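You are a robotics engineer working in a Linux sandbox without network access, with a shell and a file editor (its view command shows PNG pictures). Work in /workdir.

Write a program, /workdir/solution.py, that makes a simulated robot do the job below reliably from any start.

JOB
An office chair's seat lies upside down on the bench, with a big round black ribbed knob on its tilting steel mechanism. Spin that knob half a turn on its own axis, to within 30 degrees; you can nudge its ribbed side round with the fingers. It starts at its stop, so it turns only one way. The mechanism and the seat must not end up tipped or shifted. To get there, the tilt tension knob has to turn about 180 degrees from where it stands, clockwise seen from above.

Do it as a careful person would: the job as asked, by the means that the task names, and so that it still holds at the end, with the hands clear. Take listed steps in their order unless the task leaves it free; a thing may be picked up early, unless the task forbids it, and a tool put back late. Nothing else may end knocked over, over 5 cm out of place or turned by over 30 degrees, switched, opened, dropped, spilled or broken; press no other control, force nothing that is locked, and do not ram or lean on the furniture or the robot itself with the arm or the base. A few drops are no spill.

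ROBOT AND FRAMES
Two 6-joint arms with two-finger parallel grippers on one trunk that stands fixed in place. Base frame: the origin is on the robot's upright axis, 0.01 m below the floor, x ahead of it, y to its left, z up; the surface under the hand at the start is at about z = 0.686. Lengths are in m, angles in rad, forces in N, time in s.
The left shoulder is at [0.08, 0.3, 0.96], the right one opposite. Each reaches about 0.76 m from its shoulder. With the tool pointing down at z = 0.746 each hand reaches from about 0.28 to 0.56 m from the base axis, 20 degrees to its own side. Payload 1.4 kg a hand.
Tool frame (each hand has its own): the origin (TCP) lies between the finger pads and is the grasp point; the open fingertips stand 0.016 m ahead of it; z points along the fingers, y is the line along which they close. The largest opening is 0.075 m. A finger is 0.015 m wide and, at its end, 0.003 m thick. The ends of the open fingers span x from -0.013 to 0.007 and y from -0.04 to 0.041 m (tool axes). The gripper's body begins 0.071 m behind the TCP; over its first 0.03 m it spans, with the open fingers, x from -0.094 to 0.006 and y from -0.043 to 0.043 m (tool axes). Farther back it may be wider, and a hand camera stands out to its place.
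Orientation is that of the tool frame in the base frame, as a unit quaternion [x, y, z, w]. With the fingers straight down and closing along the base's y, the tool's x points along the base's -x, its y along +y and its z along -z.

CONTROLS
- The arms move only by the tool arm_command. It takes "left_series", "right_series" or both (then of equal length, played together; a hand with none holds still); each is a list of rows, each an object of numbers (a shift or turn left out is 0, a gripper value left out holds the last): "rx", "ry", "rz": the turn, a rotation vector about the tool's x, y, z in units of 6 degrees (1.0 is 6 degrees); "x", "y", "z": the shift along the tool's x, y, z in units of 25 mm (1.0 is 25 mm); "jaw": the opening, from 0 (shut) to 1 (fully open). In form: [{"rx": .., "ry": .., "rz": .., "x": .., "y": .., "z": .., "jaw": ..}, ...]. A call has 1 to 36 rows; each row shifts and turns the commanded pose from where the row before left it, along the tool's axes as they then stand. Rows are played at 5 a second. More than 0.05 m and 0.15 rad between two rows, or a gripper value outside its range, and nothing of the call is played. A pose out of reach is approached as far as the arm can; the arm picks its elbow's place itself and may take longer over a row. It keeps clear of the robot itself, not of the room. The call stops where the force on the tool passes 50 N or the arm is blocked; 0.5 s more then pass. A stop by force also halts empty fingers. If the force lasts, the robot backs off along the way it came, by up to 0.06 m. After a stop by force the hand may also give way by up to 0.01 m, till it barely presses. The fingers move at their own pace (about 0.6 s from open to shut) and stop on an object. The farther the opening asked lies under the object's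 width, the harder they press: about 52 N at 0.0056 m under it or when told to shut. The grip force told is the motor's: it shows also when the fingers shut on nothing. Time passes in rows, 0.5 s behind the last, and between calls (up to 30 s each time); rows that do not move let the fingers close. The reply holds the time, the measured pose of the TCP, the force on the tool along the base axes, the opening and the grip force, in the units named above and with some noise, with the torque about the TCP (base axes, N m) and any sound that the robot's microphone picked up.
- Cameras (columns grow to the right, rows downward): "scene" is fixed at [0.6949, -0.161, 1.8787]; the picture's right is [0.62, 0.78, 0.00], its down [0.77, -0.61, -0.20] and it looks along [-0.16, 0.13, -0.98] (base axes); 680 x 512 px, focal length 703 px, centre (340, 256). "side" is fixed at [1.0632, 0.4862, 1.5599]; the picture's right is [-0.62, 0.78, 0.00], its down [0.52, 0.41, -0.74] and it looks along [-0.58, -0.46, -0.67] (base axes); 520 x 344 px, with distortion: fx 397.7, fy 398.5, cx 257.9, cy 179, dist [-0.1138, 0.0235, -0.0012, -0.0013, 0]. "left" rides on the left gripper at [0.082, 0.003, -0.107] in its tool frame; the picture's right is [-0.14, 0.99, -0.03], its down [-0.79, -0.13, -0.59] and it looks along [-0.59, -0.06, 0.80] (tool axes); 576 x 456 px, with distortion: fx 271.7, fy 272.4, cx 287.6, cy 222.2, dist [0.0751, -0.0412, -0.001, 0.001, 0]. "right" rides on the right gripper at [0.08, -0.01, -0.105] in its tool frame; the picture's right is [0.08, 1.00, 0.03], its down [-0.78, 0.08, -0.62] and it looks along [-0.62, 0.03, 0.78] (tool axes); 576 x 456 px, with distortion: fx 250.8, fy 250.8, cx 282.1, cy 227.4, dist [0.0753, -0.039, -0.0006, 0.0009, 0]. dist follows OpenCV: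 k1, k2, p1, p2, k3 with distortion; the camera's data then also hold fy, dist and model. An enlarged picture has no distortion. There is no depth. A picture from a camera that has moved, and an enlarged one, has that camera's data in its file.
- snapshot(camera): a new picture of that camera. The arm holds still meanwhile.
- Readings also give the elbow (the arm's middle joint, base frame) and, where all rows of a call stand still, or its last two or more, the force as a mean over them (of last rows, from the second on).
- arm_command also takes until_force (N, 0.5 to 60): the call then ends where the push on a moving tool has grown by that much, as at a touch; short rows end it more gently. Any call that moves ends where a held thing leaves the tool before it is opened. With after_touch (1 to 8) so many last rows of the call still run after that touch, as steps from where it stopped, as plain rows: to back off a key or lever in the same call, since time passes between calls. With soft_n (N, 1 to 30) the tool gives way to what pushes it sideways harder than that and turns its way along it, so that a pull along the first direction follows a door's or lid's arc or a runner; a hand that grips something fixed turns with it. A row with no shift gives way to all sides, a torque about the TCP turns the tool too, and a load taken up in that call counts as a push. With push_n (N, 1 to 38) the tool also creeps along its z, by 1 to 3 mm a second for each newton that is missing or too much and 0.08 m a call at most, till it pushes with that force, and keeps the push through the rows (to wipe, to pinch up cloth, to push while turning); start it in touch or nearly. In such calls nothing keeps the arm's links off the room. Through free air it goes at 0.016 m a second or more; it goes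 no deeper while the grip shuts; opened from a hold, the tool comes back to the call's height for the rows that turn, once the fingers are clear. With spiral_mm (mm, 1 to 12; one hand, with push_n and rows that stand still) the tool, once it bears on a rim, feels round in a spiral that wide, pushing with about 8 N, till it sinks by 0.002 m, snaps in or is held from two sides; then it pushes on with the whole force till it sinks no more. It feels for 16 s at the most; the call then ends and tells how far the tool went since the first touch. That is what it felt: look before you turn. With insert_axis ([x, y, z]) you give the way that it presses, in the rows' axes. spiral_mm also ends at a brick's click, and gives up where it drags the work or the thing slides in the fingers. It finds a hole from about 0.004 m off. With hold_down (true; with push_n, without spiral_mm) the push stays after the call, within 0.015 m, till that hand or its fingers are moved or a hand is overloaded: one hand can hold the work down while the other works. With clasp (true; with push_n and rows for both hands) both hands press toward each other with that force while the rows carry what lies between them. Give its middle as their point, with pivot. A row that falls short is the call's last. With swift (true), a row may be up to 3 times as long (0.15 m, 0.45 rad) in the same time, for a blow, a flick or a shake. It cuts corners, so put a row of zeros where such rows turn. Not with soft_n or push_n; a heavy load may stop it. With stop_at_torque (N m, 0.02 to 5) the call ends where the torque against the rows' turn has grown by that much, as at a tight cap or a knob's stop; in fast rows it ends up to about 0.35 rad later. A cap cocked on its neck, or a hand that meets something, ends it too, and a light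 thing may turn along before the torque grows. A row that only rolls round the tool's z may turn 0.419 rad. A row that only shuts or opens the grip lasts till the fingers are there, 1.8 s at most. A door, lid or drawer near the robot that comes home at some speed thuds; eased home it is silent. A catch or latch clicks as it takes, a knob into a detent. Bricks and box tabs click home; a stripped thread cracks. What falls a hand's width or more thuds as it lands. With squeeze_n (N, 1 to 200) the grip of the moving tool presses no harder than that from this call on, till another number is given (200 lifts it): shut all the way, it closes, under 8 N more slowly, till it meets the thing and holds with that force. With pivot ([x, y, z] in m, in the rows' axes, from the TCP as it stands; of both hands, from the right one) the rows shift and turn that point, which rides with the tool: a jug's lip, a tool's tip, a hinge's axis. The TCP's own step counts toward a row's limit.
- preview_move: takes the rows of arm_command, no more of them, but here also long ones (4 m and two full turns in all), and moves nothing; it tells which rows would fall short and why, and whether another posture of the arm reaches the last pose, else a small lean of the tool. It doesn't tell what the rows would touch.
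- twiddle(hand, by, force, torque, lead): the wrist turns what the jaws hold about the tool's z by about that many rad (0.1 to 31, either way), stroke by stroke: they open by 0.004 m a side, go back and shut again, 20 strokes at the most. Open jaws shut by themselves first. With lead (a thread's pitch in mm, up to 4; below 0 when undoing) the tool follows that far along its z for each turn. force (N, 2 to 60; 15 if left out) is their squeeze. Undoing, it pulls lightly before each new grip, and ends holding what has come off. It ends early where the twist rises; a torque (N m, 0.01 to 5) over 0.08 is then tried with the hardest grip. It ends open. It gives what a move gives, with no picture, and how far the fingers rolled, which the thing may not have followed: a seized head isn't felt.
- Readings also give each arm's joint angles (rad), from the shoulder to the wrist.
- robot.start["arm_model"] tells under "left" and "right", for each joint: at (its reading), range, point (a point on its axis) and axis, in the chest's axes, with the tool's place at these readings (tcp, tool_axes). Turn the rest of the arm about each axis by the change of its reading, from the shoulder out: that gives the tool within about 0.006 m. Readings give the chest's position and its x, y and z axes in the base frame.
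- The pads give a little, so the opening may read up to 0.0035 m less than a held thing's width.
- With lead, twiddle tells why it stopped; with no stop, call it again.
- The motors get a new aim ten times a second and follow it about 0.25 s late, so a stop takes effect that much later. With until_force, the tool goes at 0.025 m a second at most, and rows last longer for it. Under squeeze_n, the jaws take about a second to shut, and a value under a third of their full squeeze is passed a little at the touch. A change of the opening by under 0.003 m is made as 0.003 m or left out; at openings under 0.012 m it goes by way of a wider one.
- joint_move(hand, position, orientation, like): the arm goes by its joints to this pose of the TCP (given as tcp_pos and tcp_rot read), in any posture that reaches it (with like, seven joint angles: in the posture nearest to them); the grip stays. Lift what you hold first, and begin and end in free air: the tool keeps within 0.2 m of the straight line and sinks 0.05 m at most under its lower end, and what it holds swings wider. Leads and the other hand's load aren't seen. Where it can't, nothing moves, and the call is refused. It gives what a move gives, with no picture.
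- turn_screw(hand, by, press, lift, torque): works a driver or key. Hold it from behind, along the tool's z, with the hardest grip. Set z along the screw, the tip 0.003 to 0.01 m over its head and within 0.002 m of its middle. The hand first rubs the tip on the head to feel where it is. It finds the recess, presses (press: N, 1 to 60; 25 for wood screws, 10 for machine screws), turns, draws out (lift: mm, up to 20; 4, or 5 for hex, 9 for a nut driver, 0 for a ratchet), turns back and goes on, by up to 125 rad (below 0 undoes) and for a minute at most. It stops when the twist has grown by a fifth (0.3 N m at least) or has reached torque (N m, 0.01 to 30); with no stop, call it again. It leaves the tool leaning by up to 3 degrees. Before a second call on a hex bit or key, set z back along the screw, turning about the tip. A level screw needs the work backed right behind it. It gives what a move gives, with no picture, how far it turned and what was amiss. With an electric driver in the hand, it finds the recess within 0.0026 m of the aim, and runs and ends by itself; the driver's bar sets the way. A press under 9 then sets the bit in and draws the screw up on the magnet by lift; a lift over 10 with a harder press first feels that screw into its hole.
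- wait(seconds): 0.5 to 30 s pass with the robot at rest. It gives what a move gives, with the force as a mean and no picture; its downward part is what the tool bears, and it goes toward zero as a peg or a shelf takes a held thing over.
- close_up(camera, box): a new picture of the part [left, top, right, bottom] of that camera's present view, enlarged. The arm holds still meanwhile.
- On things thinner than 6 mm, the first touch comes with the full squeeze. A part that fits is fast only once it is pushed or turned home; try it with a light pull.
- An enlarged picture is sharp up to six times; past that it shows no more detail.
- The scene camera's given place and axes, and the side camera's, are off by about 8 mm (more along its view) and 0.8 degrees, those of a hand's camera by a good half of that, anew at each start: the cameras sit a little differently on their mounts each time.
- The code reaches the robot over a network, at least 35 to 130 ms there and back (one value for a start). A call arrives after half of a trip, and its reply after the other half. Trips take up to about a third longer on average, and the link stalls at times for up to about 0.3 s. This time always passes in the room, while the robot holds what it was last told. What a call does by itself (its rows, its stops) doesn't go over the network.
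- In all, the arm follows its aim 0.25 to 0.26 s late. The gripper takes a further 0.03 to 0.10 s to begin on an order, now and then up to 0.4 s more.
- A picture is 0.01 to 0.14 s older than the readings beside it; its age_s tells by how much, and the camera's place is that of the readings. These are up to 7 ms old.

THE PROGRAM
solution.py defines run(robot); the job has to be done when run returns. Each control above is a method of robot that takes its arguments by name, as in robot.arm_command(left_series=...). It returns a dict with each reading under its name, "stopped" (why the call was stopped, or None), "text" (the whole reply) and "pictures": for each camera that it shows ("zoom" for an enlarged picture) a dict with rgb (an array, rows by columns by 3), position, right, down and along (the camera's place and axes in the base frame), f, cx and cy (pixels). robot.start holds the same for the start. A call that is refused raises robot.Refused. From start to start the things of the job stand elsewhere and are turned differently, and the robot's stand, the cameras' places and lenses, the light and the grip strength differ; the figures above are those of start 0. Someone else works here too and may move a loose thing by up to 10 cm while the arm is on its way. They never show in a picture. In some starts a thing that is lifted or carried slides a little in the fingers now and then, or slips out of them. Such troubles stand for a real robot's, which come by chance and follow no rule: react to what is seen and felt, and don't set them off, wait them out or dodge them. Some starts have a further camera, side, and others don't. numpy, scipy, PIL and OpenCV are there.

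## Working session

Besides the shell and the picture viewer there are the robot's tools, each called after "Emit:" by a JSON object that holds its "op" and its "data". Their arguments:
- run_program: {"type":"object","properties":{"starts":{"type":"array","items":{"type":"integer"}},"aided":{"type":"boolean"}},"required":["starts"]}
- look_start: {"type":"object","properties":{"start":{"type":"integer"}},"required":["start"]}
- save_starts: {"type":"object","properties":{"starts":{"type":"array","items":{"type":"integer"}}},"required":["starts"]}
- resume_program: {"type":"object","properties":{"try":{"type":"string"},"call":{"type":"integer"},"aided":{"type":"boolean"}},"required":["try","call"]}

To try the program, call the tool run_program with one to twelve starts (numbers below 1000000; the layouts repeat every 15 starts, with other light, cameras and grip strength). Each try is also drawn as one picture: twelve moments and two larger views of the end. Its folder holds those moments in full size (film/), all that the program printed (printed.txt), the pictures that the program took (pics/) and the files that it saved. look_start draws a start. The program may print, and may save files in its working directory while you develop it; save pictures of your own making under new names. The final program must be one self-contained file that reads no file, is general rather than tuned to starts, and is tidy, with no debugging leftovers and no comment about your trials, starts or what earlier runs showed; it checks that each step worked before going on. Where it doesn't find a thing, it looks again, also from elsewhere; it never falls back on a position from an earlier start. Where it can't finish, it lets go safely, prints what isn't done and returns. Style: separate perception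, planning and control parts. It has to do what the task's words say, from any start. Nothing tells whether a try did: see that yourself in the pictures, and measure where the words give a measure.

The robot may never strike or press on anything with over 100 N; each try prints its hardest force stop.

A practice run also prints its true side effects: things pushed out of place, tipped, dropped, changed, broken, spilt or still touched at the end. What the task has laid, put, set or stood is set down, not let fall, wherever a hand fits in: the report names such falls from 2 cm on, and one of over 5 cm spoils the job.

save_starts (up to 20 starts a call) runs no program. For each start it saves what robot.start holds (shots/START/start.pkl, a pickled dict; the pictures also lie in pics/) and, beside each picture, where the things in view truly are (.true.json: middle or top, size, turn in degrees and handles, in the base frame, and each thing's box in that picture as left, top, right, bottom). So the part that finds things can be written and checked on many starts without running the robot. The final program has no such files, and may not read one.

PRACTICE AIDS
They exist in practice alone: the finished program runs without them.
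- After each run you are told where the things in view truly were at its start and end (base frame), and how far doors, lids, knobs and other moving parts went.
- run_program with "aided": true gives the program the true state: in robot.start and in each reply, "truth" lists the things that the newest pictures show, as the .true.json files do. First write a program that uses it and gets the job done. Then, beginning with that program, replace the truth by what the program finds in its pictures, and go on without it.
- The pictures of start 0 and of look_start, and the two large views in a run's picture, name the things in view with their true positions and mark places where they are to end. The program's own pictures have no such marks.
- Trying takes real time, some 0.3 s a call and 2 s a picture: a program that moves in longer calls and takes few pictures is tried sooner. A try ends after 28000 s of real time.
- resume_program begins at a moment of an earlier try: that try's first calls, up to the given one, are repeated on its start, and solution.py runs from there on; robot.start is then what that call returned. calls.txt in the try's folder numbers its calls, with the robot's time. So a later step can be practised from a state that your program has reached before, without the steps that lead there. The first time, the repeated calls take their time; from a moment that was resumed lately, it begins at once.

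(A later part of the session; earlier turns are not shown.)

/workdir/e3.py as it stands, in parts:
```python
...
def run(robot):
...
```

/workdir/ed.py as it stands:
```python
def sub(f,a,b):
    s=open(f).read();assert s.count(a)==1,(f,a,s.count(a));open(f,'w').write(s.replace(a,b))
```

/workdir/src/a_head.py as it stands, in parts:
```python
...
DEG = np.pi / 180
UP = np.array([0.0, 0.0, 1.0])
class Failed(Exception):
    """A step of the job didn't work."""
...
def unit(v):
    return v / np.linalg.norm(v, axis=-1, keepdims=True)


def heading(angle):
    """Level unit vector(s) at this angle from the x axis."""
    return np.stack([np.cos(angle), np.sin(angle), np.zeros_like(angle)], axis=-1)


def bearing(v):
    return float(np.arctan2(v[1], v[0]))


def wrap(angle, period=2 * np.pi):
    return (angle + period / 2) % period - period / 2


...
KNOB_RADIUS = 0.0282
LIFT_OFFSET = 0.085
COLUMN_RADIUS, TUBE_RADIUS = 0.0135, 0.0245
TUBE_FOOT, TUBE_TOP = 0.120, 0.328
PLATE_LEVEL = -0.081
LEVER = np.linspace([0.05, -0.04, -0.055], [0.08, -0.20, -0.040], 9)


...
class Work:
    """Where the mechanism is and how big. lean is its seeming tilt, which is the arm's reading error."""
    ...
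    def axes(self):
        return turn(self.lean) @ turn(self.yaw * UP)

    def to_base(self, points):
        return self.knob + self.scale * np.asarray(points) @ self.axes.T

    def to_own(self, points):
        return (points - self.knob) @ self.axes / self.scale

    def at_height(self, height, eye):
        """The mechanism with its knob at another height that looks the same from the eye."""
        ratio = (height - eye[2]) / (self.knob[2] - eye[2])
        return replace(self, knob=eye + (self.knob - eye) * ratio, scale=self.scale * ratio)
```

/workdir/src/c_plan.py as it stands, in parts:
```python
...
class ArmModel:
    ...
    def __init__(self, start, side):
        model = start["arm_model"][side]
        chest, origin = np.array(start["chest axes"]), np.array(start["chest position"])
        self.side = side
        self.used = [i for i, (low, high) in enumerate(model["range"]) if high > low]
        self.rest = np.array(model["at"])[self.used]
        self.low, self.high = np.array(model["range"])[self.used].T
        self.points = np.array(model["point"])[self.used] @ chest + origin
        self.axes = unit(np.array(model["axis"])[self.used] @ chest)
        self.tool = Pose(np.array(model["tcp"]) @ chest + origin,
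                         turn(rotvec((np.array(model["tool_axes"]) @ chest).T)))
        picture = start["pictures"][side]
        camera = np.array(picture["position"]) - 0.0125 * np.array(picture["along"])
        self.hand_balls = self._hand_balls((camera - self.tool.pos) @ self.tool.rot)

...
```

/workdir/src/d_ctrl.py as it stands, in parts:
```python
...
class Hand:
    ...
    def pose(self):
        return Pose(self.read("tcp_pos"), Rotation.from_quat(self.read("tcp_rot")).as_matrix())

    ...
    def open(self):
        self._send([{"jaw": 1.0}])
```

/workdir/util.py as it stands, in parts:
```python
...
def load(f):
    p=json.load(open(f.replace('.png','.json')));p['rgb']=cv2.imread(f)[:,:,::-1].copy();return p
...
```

View /workdir/a.png

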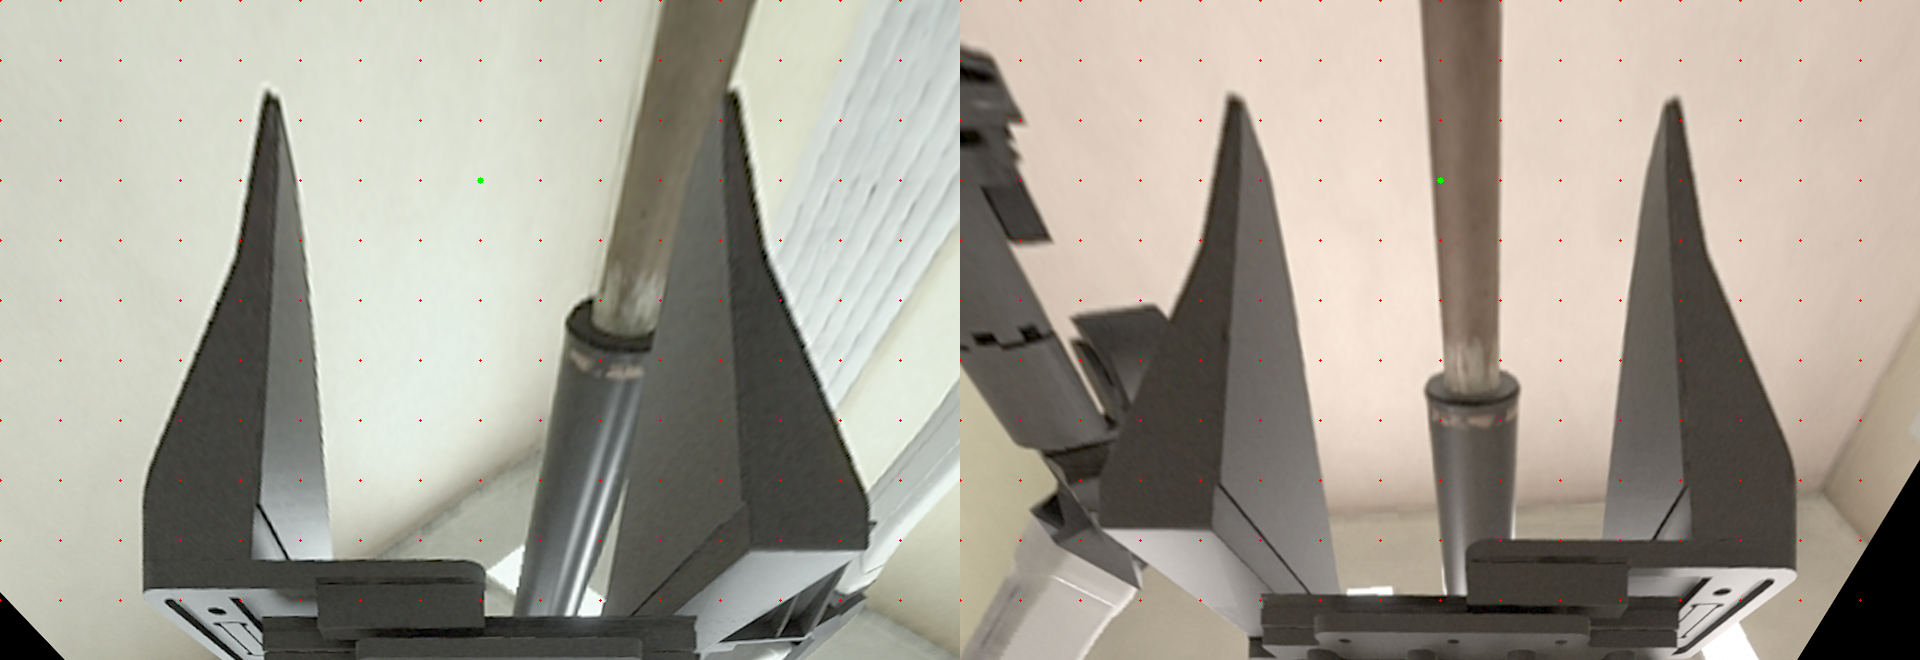

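```bash
cd /workdir; python - <<'E'
from ed import sub
sub('src/a_head.py','''TUBE_FOOT, TUBE_TOP = 0.120, 0.328
PLATE_LEVEL = -0.081
LEVER = np.linspace([0.05, -0.04, -0.055], [0.08, -0.20, -0.040], 9)
''','''TUBE_FOOT, TUBE_TOP = 0.122, 0.332
PLATE_LEVEL = -0.077
LEVER = np.linspace([0.05, -0.04, -0.050], [0.08, -0.20, -0.036], 9)
RIBS = 12
RIB_PITCH = 2 * np.pi / RIBS
''')
E
cat > src/b_perc.py <<'E'

# ====================================================================================== perception

KNOB_HEIGHTS = (0.76, 0.86, 0.96)   # lowest, middle and highest that a seat on the bench can give
RIM_RADIUS, RIM_LEVEL = 0.0243, 0.0193
CAP_RADIUS = 0.021                  # the flat end of the gas lift
PLATE_HALF = np.array([(-61, 0), (-61, 62), (-32, 62), (-18, 48), (100, 48), (125, 52), (145, 62), (158, 77),
                       (162, 90), (186, 88), (186, 65), (167, 38), (165, 0)]) / 1000


class View:
    """A picture with its camera; shift corrects the camera's place."""

    def __init__(self, picture, shift=0.0):
        self.picture = picture
        self.eye = np.array(picture["position"], float) + shift
        self.axes = np.array([picture["right"], picture["down"], picture["along"]], float)
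        self.image = np.sqrt(np.asarray(picture["rgb"], np.float32) / 255)
        self.size = self.image.shape[1::-1]

    def project(self, points):
        data = self.picture
        local = (points - self.eye) @ self.axes.T
        depth = np.maximum(local[..., 2], 1e-3)
        x, y = local[..., 0] / depth, local[..., 1] / depth
        k1, k2, p1, p2, k3 = data.get("dist", np.zeros(5))
        r2 = np.minimum(x * x + y * y, 2.5)
        gain = 1 + r2 * (k1 + r2 * (k2 + r2 * k3)) + 2 * (p1 * y + p2 * x)
        return np.stack([data["cx"] + data["f"] * (x * gain + p2 * r2),
                         data["cy"] + data.get("fy", data["f"]) * (y * gain + p1 * r2)], axis=-1)

    def pixels_per_metre(self, point):
        return self.picture["f"] / max((point - self.eye) @ self.axes[2], 0.02)

    def box_round(self, point, half):
        """The part of the picture that shows what lies within half of the point."""
        middle, reach = self.project(point), half * self.pixels_per_metre(point)
        box = np.clip(np.r_[middle - reach, middle + reach], 0, self.size * 2).astype(int)
        if min(box[2:] - box[:2]) < 0.5 * reach:
            raise Failed("the mechanism is out of the camera's view")
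        return box.tolist()


def sample(image, pixels):
    pixels = np.clip(pixels, -1e4, 1e4).astype(np.float32)
    return cv2.remap(image, pixels[..., 0], pixels[..., 1], cv2.INTER_LINEAR)


def edge_field(image, blur, soft=0.012):
    """For each pixel, cosine and sine of twice the edge normal's angle, times a strength below 1."""
    smooth = cv2.GaussianBlur(image, (0, 0), blur)
    gx, gy = (cv2.Sobel(smooth, cv2.CV_32F, *order, scale=blur / 8) for order in ((1, 0), (0, 1)))
    xx, xy, yy = (gx * gx).mean(axis=2), (gx * gy).mean(axis=2), (gy * gy).mean(axis=2)
    size = np.sqrt(xx + yy) + 1e-6
    return np.dstack([xx - yy, 2 * xy]) / (size * (size + soft))[..., None]


def agreement(field, pixels, normals):
    """How well the edges at each row of pixels run across that row's normal, from -1 to 1."""
    nx, ny = normals.T
    return np.einsum("ijk,ki->ij", sample(field, pixels), [nx * nx - ny * ny, 2 * nx * ny])


def pieces(corners, spacing):
    """A polyline as short pieces, shaped (piece, end, xyz)."""
    corners = np.asarray(corners, float)
    runs = [np.linspace(a, b, 2 + int(np.linalg.norm(b - a) / spacing)) for a, b in zip(corners, corners[1:])]
    return np.vstack([np.stack([run[:-1], run[1:]], axis=1) for run in runs])


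def in_picture(view, outline):
    """The middles and the normals of an outline's pieces, in pixels."""
    ends = view.project(outline)
    return ends.mean(axis=1), unit((ends[:, 1] - ends[:, 0])[:, ::-1] * [1, -1] + 1e-9)


def behind_cylinder(points, eye, x, radius, foot, top):
    """Which points an upright cylinder hides from the eye."""
    start, ray = points[:, :2] - [x, 0], eye - points
    square = (ray[:, :2] ** 2).sum(axis=1)
    middle = -(start * ray[:, :2]).sum(axis=1) / square
    inside = middle ** 2 - ((start ** 2).sum(axis=1) - radius ** 2) / square
    passage = np.maximum(middle + np.sqrt(np.maximum(inside, 0)) * [[-1], [1]], 0)
    heights = points[:, 2] + passage * ray[:, 2]
    return (passage[1] > passage[0]) & (heights.max(axis=0) > foot) & (heights.min(axis=0) < top)


def mechanism_outline(eye, with_plate):
    """The edges of the mechanism that show from the eye, all in its own frame."""
    def ring(x, radius, level, whole=False):
        angles = bearing(eye - [x, 0, 0]) + (np.linspace(-np.pi, np.pi, 41) if whole else np.linspace(-1.3, 1.3, 17))
        return pieces([x, 0, level] + radius * heading(angles), 1)

    def flanks(x, profile, spacing):
        radii, levels = np.array(profile).T
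        toward = eye - [x, 0, 0]
        aside = np.arccos(min(radii.max() / np.hypot(*toward[:2]), 1))
        return np.vstack([pieces([x, 0, 0] + np.outer(radii, heading(bearing(toward) + sign * aside))
                                 + np.outer(levels, UP), spacing) for sign in (-1, 1)])

    from_above = unit(eye)[2] > 0.45
    parts = [ring(0, RIM_RADIUS, RIM_LEVEL, from_above), ring(0, 0.0287, -0.0147), ring(0, 0.0298, -0.0365),
             ring(LIFT_OFFSET, TUBE_RADIUS, TUBE_FOOT),
             flanks(0, [(KNOB_RADIUS, 0.0125), (KNOB_RADIUS, -0.0123)], 0.002),
             flanks(LIFT_OFFSET, [(COLUMN_RADIUS, 0.0), (COLUMN_RADIUS, TUBE_FOOT)], 0.006),
             flanks(LIFT_OFFSET, [(TUBE_RADIUS, TUBE_FOOT), (TUBE_RADIUS, TUBE_TOP - 0.03)], 0.012)]
    if from_above:
        parts += [ring(0, 0.0076, 0.022, True), ring(0, 0.018, 0.022, True),
                  ring(LIFT_OFFSET, CAP_RADIUS, TUBE_TOP, True)]
    else:
        parts += [ring(0, 0.0268, -0.021), ring(0, 0.0257, -0.031),
                  flanks(0, [(RIM_RADIUS, RIM_LEVEL), (KNOB_RADIUS, 0.0125)], 0.0015),
                  flanks(0, [(0.0287, -0.0147), (0.0287, -0.0185), (0.0268, -0.021)], 0.001),
                  flanks(0, [(0.0257, -0.031), (0.0257, -0.0355)], 0.0015)]
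    if with_plate:
        parts += [pieces(np.c_[PLATE_HALF * [1, sign], np.full(len(PLATE_HALF), PLATE_LEVEL)], 0.007)
                  for sign in (-1, 1)]
    outline = np.vstack(parts)
    solids = [(0, 0.0235, -0.021, 0.018), (LIFT_OFFSET, 0.012, PLATE_LEVEL, TUBE_FOOT),
              (LIFT_OFFSET, 0.023, TUBE_FOOT, TUBE_TOP - 0.005)]
    return outline[~np.any([behind_cylinder(outline.mean(axis=1), eye, *solid) for solid in solids], axis=0)]


def finger_outline(side):
    """The edges of the open fingers as their own camera sees them, in the tool frame."""
    finger = [[(6, 40.5, -53.5), (6, 37.4, 15), (6, 39.3, 14.5), (6, 44.3, -12.5), (6, 59, -48), (6, 60.3, -54),
               (6, 60.3, -61.5)], [(-3, 37.4, 15), (-55, 39.9, -40)]]
    bases = [[(6, 41, -61.5), (6, 60, -61.5)], [(6, -5, -63.3), (6, -41, -63.3)], [(6, -31, -68), (6, -59, -68)]]
    lines = finger + [np.multiply(line, [1, -1, 1]) for line in finger] + bases
    mirror = [1, 1 if side == "right" else -1, 1]
    return np.vstack([pieces(np.multiply(line, mirror) / 1000, 0.002) for line in lines])


def best_shift(field, view, outline, reach, step):
    """The shift of the outline in the picture that puts it best on edges: its score and its pixels."""
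    middles, normals = in_picture(view, outline)
    offsets = step * np.arange(-round(reach / step), round(reach / step) + 1)
    shifts = np.array(list(product(offsets, offsets)))
    scores = agreement(field, middles[:, None] + shifts, normals).mean(axis=0)
    return scores.max(), shifts[scores.argmax()]


def snap(field, view, outline_at, spread, widths):
    """Draw an outline onto the edges near it, from ever less far off (widths, in pixels).

    outline_at gives the outline for a vector of changes whose likely sizes are spread.
    Returns the changes and how well each piece then lies on an edge (NaN outside the picture).
    """
    spread = np.asarray(spread, float)
    change = np.zeros(len(spread))
    for width in np.repeat(widths, 4):
        middles, normals = in_picture(view, outline_at(change * spread))
        slopes = np.column_stack([((in_picture(view, outline_at((change + nudge) * spread))[0] - middles)
                                   * normals).sum(axis=1) / 0.01 for nudge in 0.01 * np.eye(len(spread))])
        offsets = np.linspace(-2, 2, 41) * width
        pull = np.maximum(agreement(field, middles[:, None] + offsets[:, None] * normals[:, None], normals), 0)
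        pull = pull ** 3 * np.exp(-0.5 * (offsets / width) ** 2)
        weights = pull.max(axis=1) / (pull.max(axis=1) + 0.05) / width ** 2
        change += np.linalg.solve(slopes.T @ (slopes * weights[:, None]) + np.eye(len(spread)),
                                  slopes.T @ (weights * offsets[pull.argmax(axis=1)]) - change)
    middles, normals = in_picture(view, outline_at(change * spread))
    shown = ((middles > 0) & (middles < view.size)).all(axis=1)
    return change * spread, np.where(shown, agreement(field, middles[:, None], normals)[:, 0], np.nan)


class Fit(NamedTuple):
    score: float
    work: Work


def fit_mechanism(view, guesses, reach, grain, spread, with_plate):
    """Fit the mechanism's outline to the picture, starting within reach of one of the guesses.

    grain is the size of detail that the search goes by; spread tells how far the place, the yaw and
    the lean may then change.
    """
    density = view.pixels_per_metre(np.mean([guess.knob for guess in guesses], axis=0))
    cell = max(grain * density, 1.0)
    fine = edge_field(view.image, max(0.3 * cell, 0.8))
    coarse = cv2.GaussianBlur(fine, (0, 0), 0.7 * cell)

    def shifted(work):
        outline = work.to_base(mechanism_outline(work.to_own(view.eye), with_plate))
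        score, shift = best_shift(coarse, view, outline, reach * density, cell)
        return Fit(score, replace(work, knob=work.knob + shift @ view.axes[:2] / view.pixels_per_metre(work.knob)))

    def snapped(work):
        def changed(by):
            return Work(work.knob + by[:3], work.yaw + by[3], work.scale, tuple(work.lean + np.r_[by[4:], 0]))

        outline = mechanism_outline(work.to_own(view.eye), with_plate)
        change, support = snap(fine, view, lambda by: changed(by).to_base(outline),
                               np.repeat(spread, [3, 1, 2]), cell * np.array([2, 1, 0.5]))
        return Fit(np.nansum(support) / max(np.isfinite(support).sum(), len(support) / 2), changed(change))

    rough = sorted(map(shifted, guesses), key=lambda fit: -fit.score)
    return max((snapped(fit.work) for fit in rough[:4]), key=lambda fit: fit.score)


def level_circles(view, count=12):
    """Centres and radii of the clearest level circles within the arms' reach, taken at middle height."""
    cell = 0.001
    x, y = np.meshgrid(np.arange(0.15, 1.05, cell), np.arange(-0.6, 0.6, cell))
    field = edge_field(sample(view.image, view.project(np.dstack([x, y, np.full_like(x, KNOB_HEIGHTS[1])]))), 1.5)
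    radii = np.arange(0.019, 0.042, 0.001)
    around = np.add.outer(1j * np.arange(-45, 46), np.arange(-45, 46))
    scores = []
    for radius in radii:
        ring = np.exp(-0.5 * (np.abs(around) - radius / cell) ** 2)
        kernel = ring * np.exp(2j * np.angle(around)) / ring.sum()
        scores.append(cv2.filter2D(field[..., 0], -1, kernel.real) + cv2.filter2D(field[..., 1], -1, kernel.imag))
    best, which = np.max(scores, axis=0), np.argmax(scores, axis=0)
    peaks = sorted(map(tuple, np.argwhere((best == maximum_filter(best, 21)) & (best > 0.1))), key=lambda at: -best[at])
    return [(np.array([x[at], y[at], KNOB_HEIGHTS[1]]), radii[which[at]]) for at in peaks[:count]]


def find_from_above(view):
    """Find the mechanism in a fixed camera's picture. Its height is left open: one view can't tell it."""
    guesses = []
    marks = [(RIM_RADIUS, [0, 0, RIM_LEVEL]), (CAP_RADIUS, [LIFT_OFFSET, 0, TUBE_TOP])]
    for (centre, seen), (radius, place), yaw in product(level_circles(view), marks, np.arange(0, 360, 5) * DEG):
        work = Work(centre, yaw, seen / radius)
        work = replace(work, knob=2 * centre - work.to_base(place)).at_height(KNOB_HEIGHTS[1], view.eye)
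        if 0.75 < work.scale < 1.35:
            guesses.append(work)
    if not guesses:
        return None
    return fit_mechanism(view, guesses, 0.003, 0.003, (0.03, 0.1, 1e-4), True)


def confirm_from_above(view, work):
    return fit_mechanism(view, [work], 0.006, 0.002, (0.03, 0.05, 1e-4), True)


def find_from_lookout(view, overhead, eye):
    """Find the mechanism along the line of sight of the fixed camera at eye, which gives its height."""
    ahead = heading(bearing(overhead.knob - view.eye))
    heights = np.arange(KNOB_HEIGHTS[0] - 0.02, KNOB_HEIGHTS[2] + 0.03, 0.015)
    guesses = [replace(overhead.at_height(height, eye), lean=tuple(ahead * roll * DEG))
               for height, roll in product(heights, (-4, 0, 4))]
    return fit_mechanism(view, guesses, 0.045, 0.003, (0.015, 0.06, 0.06), True)


def find_close(view, work, reach):
    """Find the knob, within reach of where it is expected, in a close-up from the side."""
    ahead = heading(bearing(work.knob - view.eye))
    guesses = [replace(work, knob=work.knob + ahead * farther) for farther in (-0.4 * reach, 0, 0.4 * reach)]
    return fit_mechanism(view, guesses, reach, 0.001, (0.01, 0.02, 0.03), False)


def camera_offset(picture, pose, side):
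    """How far the hand's camera is from its given place (tool axes), by where it sees the fingers."""
    view = View(picture)
    outline = pose.pos + finger_outline(side) @ pose.rot.T
    field = edge_field(view.image, 0.9)
    coarse = cv2.GaussianBlur(field, (0, 0), 1.5)
    density = view.pixels_per_metre(outline.mean(axis=(0, 1)))
    fits = []
    for depth in np.arange(-0.016, 0.017, 0.004):
        _, pixels = best_shift(coarse, view, outline + depth * view.axes[2], 0.012 * density, 2)
        rough = np.r_[pixels / density, depth] @ view.axes
        fine, support = snap(field, view, lambda by: outline + rough + by, [0.005] * 3, [3, 1.5, 1])
        fits.append((np.nanmean(support), -(rough + fine) @ pose.rot))
    return max(fits, key=lambda fit: fit[0])


def rib_phase(view, work):
    """The azimuth of the knob's ribs, up to their pitch, and how clearly they show (0 to 1)."""
    step = 0.25 * DEG
    angles = bearing(work.to_own(view.eye)) + np.arange(-60 * DEG, 60 * DEG, step)
    side = 0.0272 * heading(angles) + np.linspace(-0.010, 0.012, 80)[:, None, None] * UP
    profile = sample(view.image, view.project(work.to_base(side))).mean(axis=(0, 2))
    slope = gaussian_filter1d(profile, 0.5 * DEG / step, order=1)
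    relief = np.sqrt(np.abs(slope - np.median(slope)))
    window = np.hanning(len(angles))
    relief -= np.average(relief, weights=window)
    wave = np.average(relief * np.exp(1j * RIBS * angles), weights=window)
    return work.yaw + np.angle(wave) / RIBS, abs(wave) / np.sqrt(np.average(relief ** 2, weights=window) / 2 + 1e-12)

E
cat src/a_head.py src/b_perc.py src/c_plan.py src/d_ctrl.py > lib.py
cat > t6.py <<'E'
from lib import *
import pickle,json,glob,os,time,sys
np.set_printoptions(precision=1,suppress=True)
def truth(n):
    t={}
    for f in glob.glob(f'shots/{n}/pics/*.true.json'): t.update({x['name']:x for x in json.load(open(f))['things']})
    k=np.array(t['tilt tension knob']['centre']);g=np.array(t['gas lift']['centre'])
    return Work(k,bearing(g-k),t['gas lift']['size'][2]/.174)
def one(n):
    st=pickle.load(open(f'shots/{n}/start.pkl','rb'));T=truth(n);v=View(st['pictures']['scene']);t0=time.time()
    f=find_from_above(v);w=f.work.at_height(T.knob[2],v.eye)
    return n,f.score,*((w.knob-T.knob)[:2]*1e3),wrap(w.yaw-T.yaw)/DEG,w.scale/T.scale,time.time()-t0
if __name__=='__main__':
    from multiprocessing import Pool
    cv2.setNumThreads(1)
    ss=sorted(int(os.path.basename(d)) for d in glob.glob('shots/*'))
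    R=np.array(Pool(2).map(one,ss))
    for r in R:
        if r[1]<np.sort(R[:,1])[4] or np.hypot(r[2],r[3])>30 or abs(r[4])>3 or abs(r[5]-1)>.04: print('%d score %.2f dxy %.0f %.0f yaw %.1f s %.3f t %.1f'%tuple(r))
    np.set_printoptions(precision=3);print(R.mean(0),R.std(0))
E
OMP_NUM_THREADS=1 python t6.py
```

```text
28 score 0.39 dxy -10 -0 yaw -0.4 s 0.984 t 6.7
38 score 0.39 dxy 9 -3 yaw 0.1 s 1.004 t 8.3
47 score 0.38 dxy 22 8 yaw -0.0 s 1.020 t 8.1
61 score 0.39 dxy 6 9 yaw 0.9 s 0.995 t 6.5
[41.688  0.471  0.724  0.273 -0.115  1.006  7.353] [28.233  0.041  9.949  9.071  0.712  0.01   0.694]
```

```bash
cd /workdir && ls && cat src/a_head.py src/b_perc.py
```

```text
a.png
e2.py
e3.py
ed.py
exp_base.py
kin.py
lib.py
m0.png
m1.png
mont.py
ms.png
pics
runs
shots
solution.py
src
start0
summ.py
t1.py
t2.py
t3.py
t4.py
t5.py
t6.py
util.py
"""Turn the tilt tension knob of an upturned office chair half a turn clockwise.

The gas lift stands right beside the knob and the knob is out of reach from above, so one hand takes
its ribbed side from the side and works it round like a ratchet: grip, swing about the knob's axis,
let go, swing back. The hand's camera centres the fingers and counts the ribs that go by.

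Lengths are in m and angles in rad; places are in the base frame unless said otherwise.
"""
from dataclasses import dataclass, replace
from itertools import product
from typing import NamedTuple

import cv2
import numpy as np
from scipy.ndimage import gaussian_filter1d, maximum_filter
from scipy.spatial.transform import Rotation

DEG = np.pi / 180
UP = np.array([0.0, 0.0, 1.0])


class Failed(Exception):
    """A step of the job didn't work."""


# ======================================================================================== geometry

def unit(v):
    return v / np.linalg.norm(v, axis=-1, keepdims=True)


def heading(angle):
    """Level unit vector(s) at this angle from the x axis."""
    return np.stack([np.cos(angle), np.sin(angle), np.zeros_like(angle)], axis=-1)


def bearing(v):
    return float(np.arctan2(v[1], v[0]))


def wrap(angle, period=2 * np.pi):
    return (angle + period / 2) % period - period / 2


def turn(rotvec):
    return cv2.Rodrigues(np.asarray(rotvec, float))[0]


def rotvec(matrix):
    return Rotation.from_matrix(matrix).as_rotvec()


class Pose(NamedTuple):
    pos: np.ndarray
    rot: np.ndarray

    def to(self, other):
        """The shift and the turn (six numbers, base axes) that lead to the other pose."""
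        return np.r_[other.pos - self.pos, rotvec(other.rot @ self.rot.T)]

    def moved(self, step):
        return Pose(self.pos + step[:3], turn(step[3:]) @ self.rot)


# The mechanism's shape at scale 1, in its own frame: the origin is in the knob, x points to the gas lift.
KNOB_RADIUS = 0.0282
LIFT_OFFSET = 0.085
COLUMN_RADIUS, TUBE_RADIUS = 0.0135, 0.0245
TUBE_FOOT, TUBE_TOP = 0.122, 0.332
PLATE_LEVEL = -0.077
LEVER = np.linspace([0.05, -0.04, -0.050], [0.08, -0.20, -0.036], 9)
RIBS = 12
RIB_PITCH = 2 * np.pi / RIBS


@dataclass(frozen=True)
class Work:
    """Where the mechanism is and how big. lean is its seeming tilt, which is the arm's reading error."""
    knob: np.ndarray
    yaw: float
    scale: float
    lean: tuple = (0.0, 0.0, 0.0)

    @property
    def axes(self):
        return turn(self.lean) @ turn(self.yaw * UP)

    def to_base(self, points):
        return self.knob + self.scale * np.asarray(points) @ self.axes.T

    def to_own(self, points):
        return (points - self.knob) @ self.axes / self.scale

    def at_height(self, height, eye):
        """The mechanism with its knob at another height that looks the same from the eye."""
        ratio = (height - eye[2]) / (self.knob[2] - eye[2])
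        return replace(self, knob=eye + (self.knob - eye) * ratio, scale=self.scale * ratio)


# ====================================================================================== perception

KNOB_HEIGHTS = (0.76, 0.86, 0.96)   # lowest, middle and highest that a seat on the bench can give
RIM_RADIUS, RIM_LEVEL = 0.0243, 0.0193
CAP_RADIUS = 0.021                  # the flat end of the gas lift
PLATE_HALF = np.array([(-61, 0), (-61, 62), (-32, 62), (-18, 48), (100, 48), (125, 52), (145, 62), (158, 77),
                       (162, 90), (186, 88), (186, 65), (167, 38), (165, 0)]) / 1000


class View:
    """A picture with its camera; shift corrects the camera's place."""

    def __init__(self, picture, shift=0.0):
        self.picture = picture
        self.eye = np.array(picture["position"], float) + shift
        self.axes = np.array([picture["right"], picture["down"], picture["along"]], float)
        self.image = np.sqrt(np.asarray(picture["rgb"], np.float32) / 255)
        self.size = self.image.shape[1::-1]

    def project(self, points):
        data = self.picture
        local = (points - self.eye) @ self.axes.T
        depth = np.maximum(local[..., 2], 1e-3)
        x, y = local[..., 0] / depth, local[..., 1] / depth
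        k1, k2, p1, p2, k3 = data.get("dist", np.zeros(5))
        r2 = np.minimum(x * x + y * y, 2.5)
        gain = 1 + r2 * (k1 + r2 * (k2 + r2 * k3)) + 2 * (p1 * y + p2 * x)
        return np.stack([data["cx"] + data["f"] * (x * gain + p2 * r2),
                         data["cy"] + data.get("fy", data["f"]) * (y * gain + p1 * r2)], axis=-1)

    def pixels_per_metre(self, point):
        return self.picture["f"] / max((point - self.eye) @ self.axes[2], 0.02)

    def box_round(self, point, half):
        """The part of the picture that shows what lies within half of the point."""
        middle, reach = self.project(point), half * self.pixels_per_metre(point)
        box = np.clip(np.r_[middle - reach, middle + reach], 0, self.size * 2).astype(int)
        if min(box[2:] - box[:2]) < 0.5 * reach:
            raise Failed("the mechanism is out of the camera's view")
        return box.tolist()


def sample(image, pixels):
    pixels = np.clip(pixels, -1e4, 1e4).astype(np.float32)
    return cv2.remap(image, pixels[..., 0], pixels[..., 1], cv2.INTER_LINEAR)


def edge_field(image, blur, soft=0.012):
    """For each pixel, cosine and sine of twice the edge normal's angle, times a strength below 1."""
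    smooth = cv2.GaussianBlur(image, (0, 0), blur)
    gx, gy = (cv2.Sobel(smooth, cv2.CV_32F, *order, scale=blur / 8) for order in ((1, 0), (0, 1)))
    xx, xy, yy = (gx * gx).mean(axis=2), (gx * gy).mean(axis=2), (gy * gy).mean(axis=2)
    size = np.sqrt(xx + yy) + 1e-6
    return np.dstack([xx - yy, 2 * xy]) / (size * (size + soft))[..., None]


def agreement(field, pixels, normals):
    """How well the edges at each row of pixels run across that row's normal, from -1 to 1."""
    nx, ny = normals.T
    return np.einsum("ijk,ki->ij", sample(field, pixels), [nx * nx - ny * ny, 2 * nx * ny])


def pieces(corners, spacing):
    """A polyline as short pieces, shaped (piece, end, xyz)."""
    corners = np.asarray(corners, float)
    runs = [np.linspace(a, b, 2 + int(np.linalg.norm(b - a) / spacing)) for a, b in zip(corners, corners[1:])]
    return np.vstack([np.stack([run[:-1], run[1:]], axis=1) for run in runs])


def in_picture(view, outline):
    """The middles and the normals of an outline's pieces, in pixels."""
    ends = view.project(outline)
    return ends.mean(axis=1), unit((ends[:, 1] - ends[:, 0])[:, ::-1] * [1, -1] + 1e-9)


def behind_cylinder(points, eye, x, radius, foot, top):
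    """Which points an upright cylinder hides from the eye."""
    start, ray = points[:, :2] - [x, 0], eye - points
    square = (ray[:, :2] ** 2).sum(axis=1)
    middle = -(start * ray[:, :2]).sum(axis=1) / square
    inside = middle ** 2 - ((start ** 2).sum(axis=1) - radius ** 2) / square
    passage = np.maximum(middle + np.sqrt(np.maximum(inside, 0)) * [[-1], [1]], 0)
    heights = points[:, 2] + passage * ray[:, 2]
    return (passage[1] > passage[0]) & (heights.max(axis=0) > foot) & (heights.min(axis=0) < top)


def mechanism_outline(eye, with_plate):
    """The edges of the mechanism that show from the eye, all in its own frame."""
    def ring(x, radius, level, whole=False):
        angles = bearing(eye - [x, 0, 0]) + (np.linspace(-np.pi, np.pi, 41) if whole else np.linspace(-1.3, 1.3, 17))
        return pieces([x, 0, level] + radius * heading(angles), 1)

    def flanks(x, profile, spacing):
        radii, levels = np.array(profile).T
        toward = eye - [x, 0, 0]
        aside = np.arccos(min(radii.max() / np.hypot(*toward[:2]), 1))
        return np.vstack([pieces([x, 0, 0] + np.outer(radii, heading(bearing(toward) + sign * aside))
                                 + np.outer(levels, UP), spacing) for sign in (-1, 1)])

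    from_above = unit(eye)[2] > 0.45
    parts = [ring(0, RIM_RADIUS, RIM_LEVEL, from_above), ring(0, 0.0287, -0.0147), ring(0, 0.0298, -0.0365),
             ring(LIFT_OFFSET, TUBE_RADIUS, TUBE_FOOT),
             flanks(0, [(KNOB_RADIUS, 0.0125), (KNOB_RADIUS, -0.0123)], 0.002),
             flanks(LIFT_OFFSET, [(COLUMN_RADIUS, 0.0), (COLUMN_RADIUS, TUBE_FOOT)], 0.006),
             flanks(LIFT_OFFSET, [(TUBE_RADIUS, TUBE_FOOT), (TUBE_RADIUS, TUBE_TOP - 0.03)], 0.012)]
    if from_above:
        parts += [ring(0, 0.0076, 0.022, True), ring(0, 0.018, 0.022, True),
                  ring(LIFT_OFFSET, CAP_RADIUS, TUBE_TOP, True)]
    else:
        parts += [ring(0, 0.0268, -0.021), ring(0, 0.0257, -0.031),
                  flanks(0, [(RIM_RADIUS, RIM_LEVEL), (KNOB_RADIUS, 0.0125)], 0.0015),
                  flanks(0, [(0.0287, -0.0147), (0.0287, -0.0185), (0.0268, -0.021)], 0.001),
                  flanks(0, [(0.0257, -0.031), (0.0257, -0.0355)], 0.0015)]
    if with_plate:
        parts += [pieces(np.c_[PLATE_HALF * [1, sign], np.full(len(PLATE_HALF), PLATE_LEVEL)], 0.007)
                  for sign in (-1, 1)]
    outline = np.vstack(parts)
    solids = [(0, 0.0235, -0.021, 0.018), (LIFT_OFFSET, 0.012, PLATE_LEVEL, TUBE_FOOT),
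              (LIFT_OFFSET, 0.023, TUBE_FOOT, TUBE_TOP - 0.005)]
    return outline[~np.any([behind_cylinder(outline.mean(axis=1), eye, *solid) for solid in solids], axis=0)]


def finger_outline(side):
    """The edges of the open fingers as their own camera sees them, in the tool frame."""
    finger = [[(6, 40.5, -53.5), (6, 37.4, 15), (6, 39.3, 14.5), (6, 44.3, -12.5), (6, 59, -48), (6, 60.3, -54),
               (6, 60.3, -61.5)], [(-3, 37.4, 15), (-55, 39.9, -40)]]
    bases = [[(6, 41, -61.5), (6, 60, -61.5)], [(6, -5, -63.3), (6, -41, -63.3)], [(6, -31, -68), (6, -59, -68)]]
    lines = finger + [np.multiply(line, [1, -1, 1]) for line in finger] + bases
    mirror = [1, 1 if side == "right" else -1, 1]
    return np.vstack([pieces(np.multiply(line, mirror) / 1000, 0.002) for line in lines])


def best_shift(field, view, outline, reach, step):
    """The shift of the outline in the picture that puts it best on edges: its score and its pixels."""
    middles, normals = in_picture(view, outline)
    offsets = step * np.arange(-round(reach / step), round(reach / step) + 1)
    shifts = np.array(list(product(offsets, offsets)))
    scores = agreement(field, middles[:, None] + shifts, normals).mean(axis=0)
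    return scores.max(), shifts[scores.argmax()]


def snap(field, view, outline_at, spread, widths):
    """Draw an outline onto the edges near it, from ever less far off (widths, in pixels).

    outline_at gives the outline for a vector of changes whose likely sizes are spread.
    Returns the changes and how well each piece then lies on an edge (NaN outside the picture).
    """
    spread = np.asarray(spread, float)
    change = np.zeros(len(spread))
    for width in np.repeat(widths, 4):
        middles, normals = in_picture(view, outline_at(change * spread))
        slopes = np.column_stack([((in_picture(view, outline_at((change + nudge) * spread))[0] - middles)
                                   * normals).sum(axis=1) / 0.01 for nudge in 0.01 * np.eye(len(spread))])
        offsets = np.linspace(-2, 2, 41) * width
        pull = np.maximum(agreement(field, middles[:, None] + offsets[:, None] * normals[:, None], normals), 0)
        pull = pull ** 3 * np.exp(-0.5 * (offsets / width) ** 2)
        weights = pull.max(axis=1) / (pull.max(axis=1) + 0.05) / width ** 2
        change += np.linalg.solve(slopes.T @ (slopes * weights[:, None]) + np.eye(len(spread)),
                                  slopes.T @ (weights * offsets[pull.argmax(axis=1)]) - change)
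    middles, normals = in_picture(view, outline_at(change * spread))
    shown = ((middles > 0) & (middles < view.size)).all(axis=1)
    return change * spread, np.where(shown, agreement(field, middles[:, None], normals)[:, 0], np.nan)


class Fit(NamedTuple):
    score: float
    work: Work


def fit_mechanism(view, guesses, reach, grain, spread, with_plate):
    """Fit the mechanism's outline to the picture, starting within reach of one of the guesses.

    grain is the size of detail that the search goes by; spread tells how far the place, the yaw and
    the lean may then change.
    """
    density = view.pixels_per_metre(np.mean([guess.knob for guess in guesses], axis=0))
    cell = max(grain * density, 1.0)
    fine = edge_field(view.image, max(0.3 * cell, 0.8))
    coarse = cv2.GaussianBlur(fine, (0, 0), 0.7 * cell)

    def shifted(work):
        outline = work.to_base(mechanism_outline(work.to_own(view.eye), with_plate))
        score, shift = best_shift(coarse, view, outline, reach * density, cell)
        return Fit(score, replace(work, knob=work.knob + shift @ view.axes[:2] / view.pixels_per_metre(work.knob)))

    def snapped(work):
        def changed(by):
            return Work(work.knob + by[:3], work.yaw + by[3], work.scale, tuple(work.lean + np.r_[by[4:], 0]))

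        outline = mechanism_outline(work.to_own(view.eye), with_plate)
        change, support = snap(fine, view, lambda by: changed(by).to_base(outline),
                               np.repeat(spread, [3, 1, 2]), cell * np.array([2, 1, 0.5]))
        return Fit(np.nansum(support) / max(np.isfinite(support).sum(), len(support) / 2), changed(change))

    rough = sorted(map(shifted, guesses), key=lambda fit: -fit.score)
    return max((snapped(fit.work) for fit in rough[:4]), key=lambda fit: fit.score)


def level_circles(view, count=12):
    """Centres and radii of the clearest level circles within the arms' reach, taken at middle height."""
    cell = 0.001
    x, y = np.meshgrid(np.arange(0.15, 1.05, cell), np.arange(-0.6, 0.6, cell))
    field = edge_field(sample(view.image, view.project(np.dstack([x, y, np.full_like(x, KNOB_HEIGHTS[1])]))), 1.5)
    radii = np.arange(0.019, 0.042, 0.001)
    around = np.add.outer(1j * np.arange(-45, 46), np.arange(-45, 46))
    scores = []
    for radius in radii:
        ring = np.exp(-0.5 * (np.abs(around) - radius / cell) ** 2)
        kernel = ring * np.exp(2j * np.angle(around)) / ring.sum()
        scores.append(cv2.filter2D(field[..., 0], -1, kernel.real) + cv2.filter2D(field[..., 1], -1, kernel.imag))
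    best, which = np.max(scores, axis=0), np.argmax(scores, axis=0)
    peaks = sorted(map(tuple, np.argwhere((best == maximum_filter(best, 21)) & (best > 0.1))), key=lambda at: -best[at])
    return [(np.array([x[at], y[at], KNOB_HEIGHTS[1]]), radii[which[at]]) for at in peaks[:count]]


def find_from_above(view):
    """Find the mechanism in a fixed camera's picture. Its height is left open: one view can't tell it."""
    guesses = []
    marks = [(RIM_RADIUS, [0, 0, RIM_LEVEL]), (CAP_RADIUS, [LIFT_OFFSET, 0, TUBE_TOP])]
    for (centre, seen), (radius, place), yaw in product(level_circles(view), marks, np.arange(0, 360, 5) * DEG):
        work = Work(centre, yaw, seen / radius)
        work = replace(work, knob=2 * centre - work.to_base(place)).at_height(KNOB_HEIGHTS[1], view.eye)
        if 0.75 < work.scale < 1.35:
            guesses.append(work)
    if not guesses:
        return None
    return fit_mechanism(view, guesses, 0.003, 0.003, (0.03, 0.1, 1e-4), True)


def confirm_from_above(view, work):
    return fit_mechanism(view, [work], 0.006, 0.002, (0.03, 0.05, 1e-4), True)


def find_from_lookout(view, overhead, eye):
    """Find the mechanism along the line of sight of the fixed camera at eye, which gives its height."""
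    ahead = heading(bearing(overhead.knob - view.eye))
    heights = np.arange(KNOB_HEIGHTS[0] - 0.02, KNOB_HEIGHTS[2] + 0.03, 0.015)
    guesses = [replace(overhead.at_height(height, eye), lean=tuple(ahead * roll * DEG))
               for height, roll in product(heights, (-4, 0, 4))]
    return fit_mechanism(view, guesses, 0.045, 0.003, (0.015, 0.06, 0.06), True)


def find_close(view, work, reach):
    """Find the knob, within reach of where it is expected, in a close-up from the side."""
    ahead = heading(bearing(work.knob - view.eye))
    guesses = [replace(work, knob=work.knob + ahead * farther) for farther in (-0.4 * reach, 0, 0.4 * reach)]
    return fit_mechanism(view, guesses, reach, 0.001, (0.01, 0.02, 0.03), False)


def camera_offset(picture, pose, side):
    """How far the hand's camera is from its given place (tool axes), by where it sees the fingers."""
    view = View(picture)
    outline = pose.pos + finger_outline(side) @ pose.rot.T
    field = edge_field(view.image, 0.9)
    coarse = cv2.GaussianBlur(field, (0, 0), 1.5)
    density = view.pixels_per_metre(outline.mean(axis=(0, 1)))
    fits = []
    for depth in np.arange(-0.016, 0.017, 0.004):
        _, pixels = best_shift(coarse, view, outline + depth * view.axes[2], 0.012 * density, 2)
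        rough = np.r_[pixels / density, depth] @ view.axes
        fine, support = snap(field, view, lambda by: outline + rough + by, [0.005] * 3, [3, 1.5, 1])
        fits.append((np.nanmean(support), -(rough + fine) @ pose.rot))
    return max(fits, key=lambda fit: fit[0])


def rib_phase(view, work):
    """The azimuth of the knob's ribs, up to their pitch, and how clearly they show (0 to 1)."""
    step = 0.25 * DEG
    angles = bearing(work.to_own(view.eye)) + np.arange(-60 * DEG, 60 * DEG, step)
    side = 0.0272 * heading(angles) + np.linspace(-0.010, 0.012, 80)[:, None, None] * UP
    profile = sample(view.image, view.project(work.to_base(side))).mean(axis=(0, 2))
    slope = gaussian_filter1d(profile, 0.5 * DEG / step, order=1)
    relief = np.sqrt(np.abs(slope - np.median(slope)))
    window = np.hanning(len(angles))
    relief -= np.average(relief, weights=window)
    wave = np.average(relief * np.exp(1j * RIBS * angles), weights=window)
    return work.yaw + np.angle(wave) / RIBS, abs(wave) / np.sqrt(np.average(relief ** 2, weights=window) / 2 + 1e-12)
```

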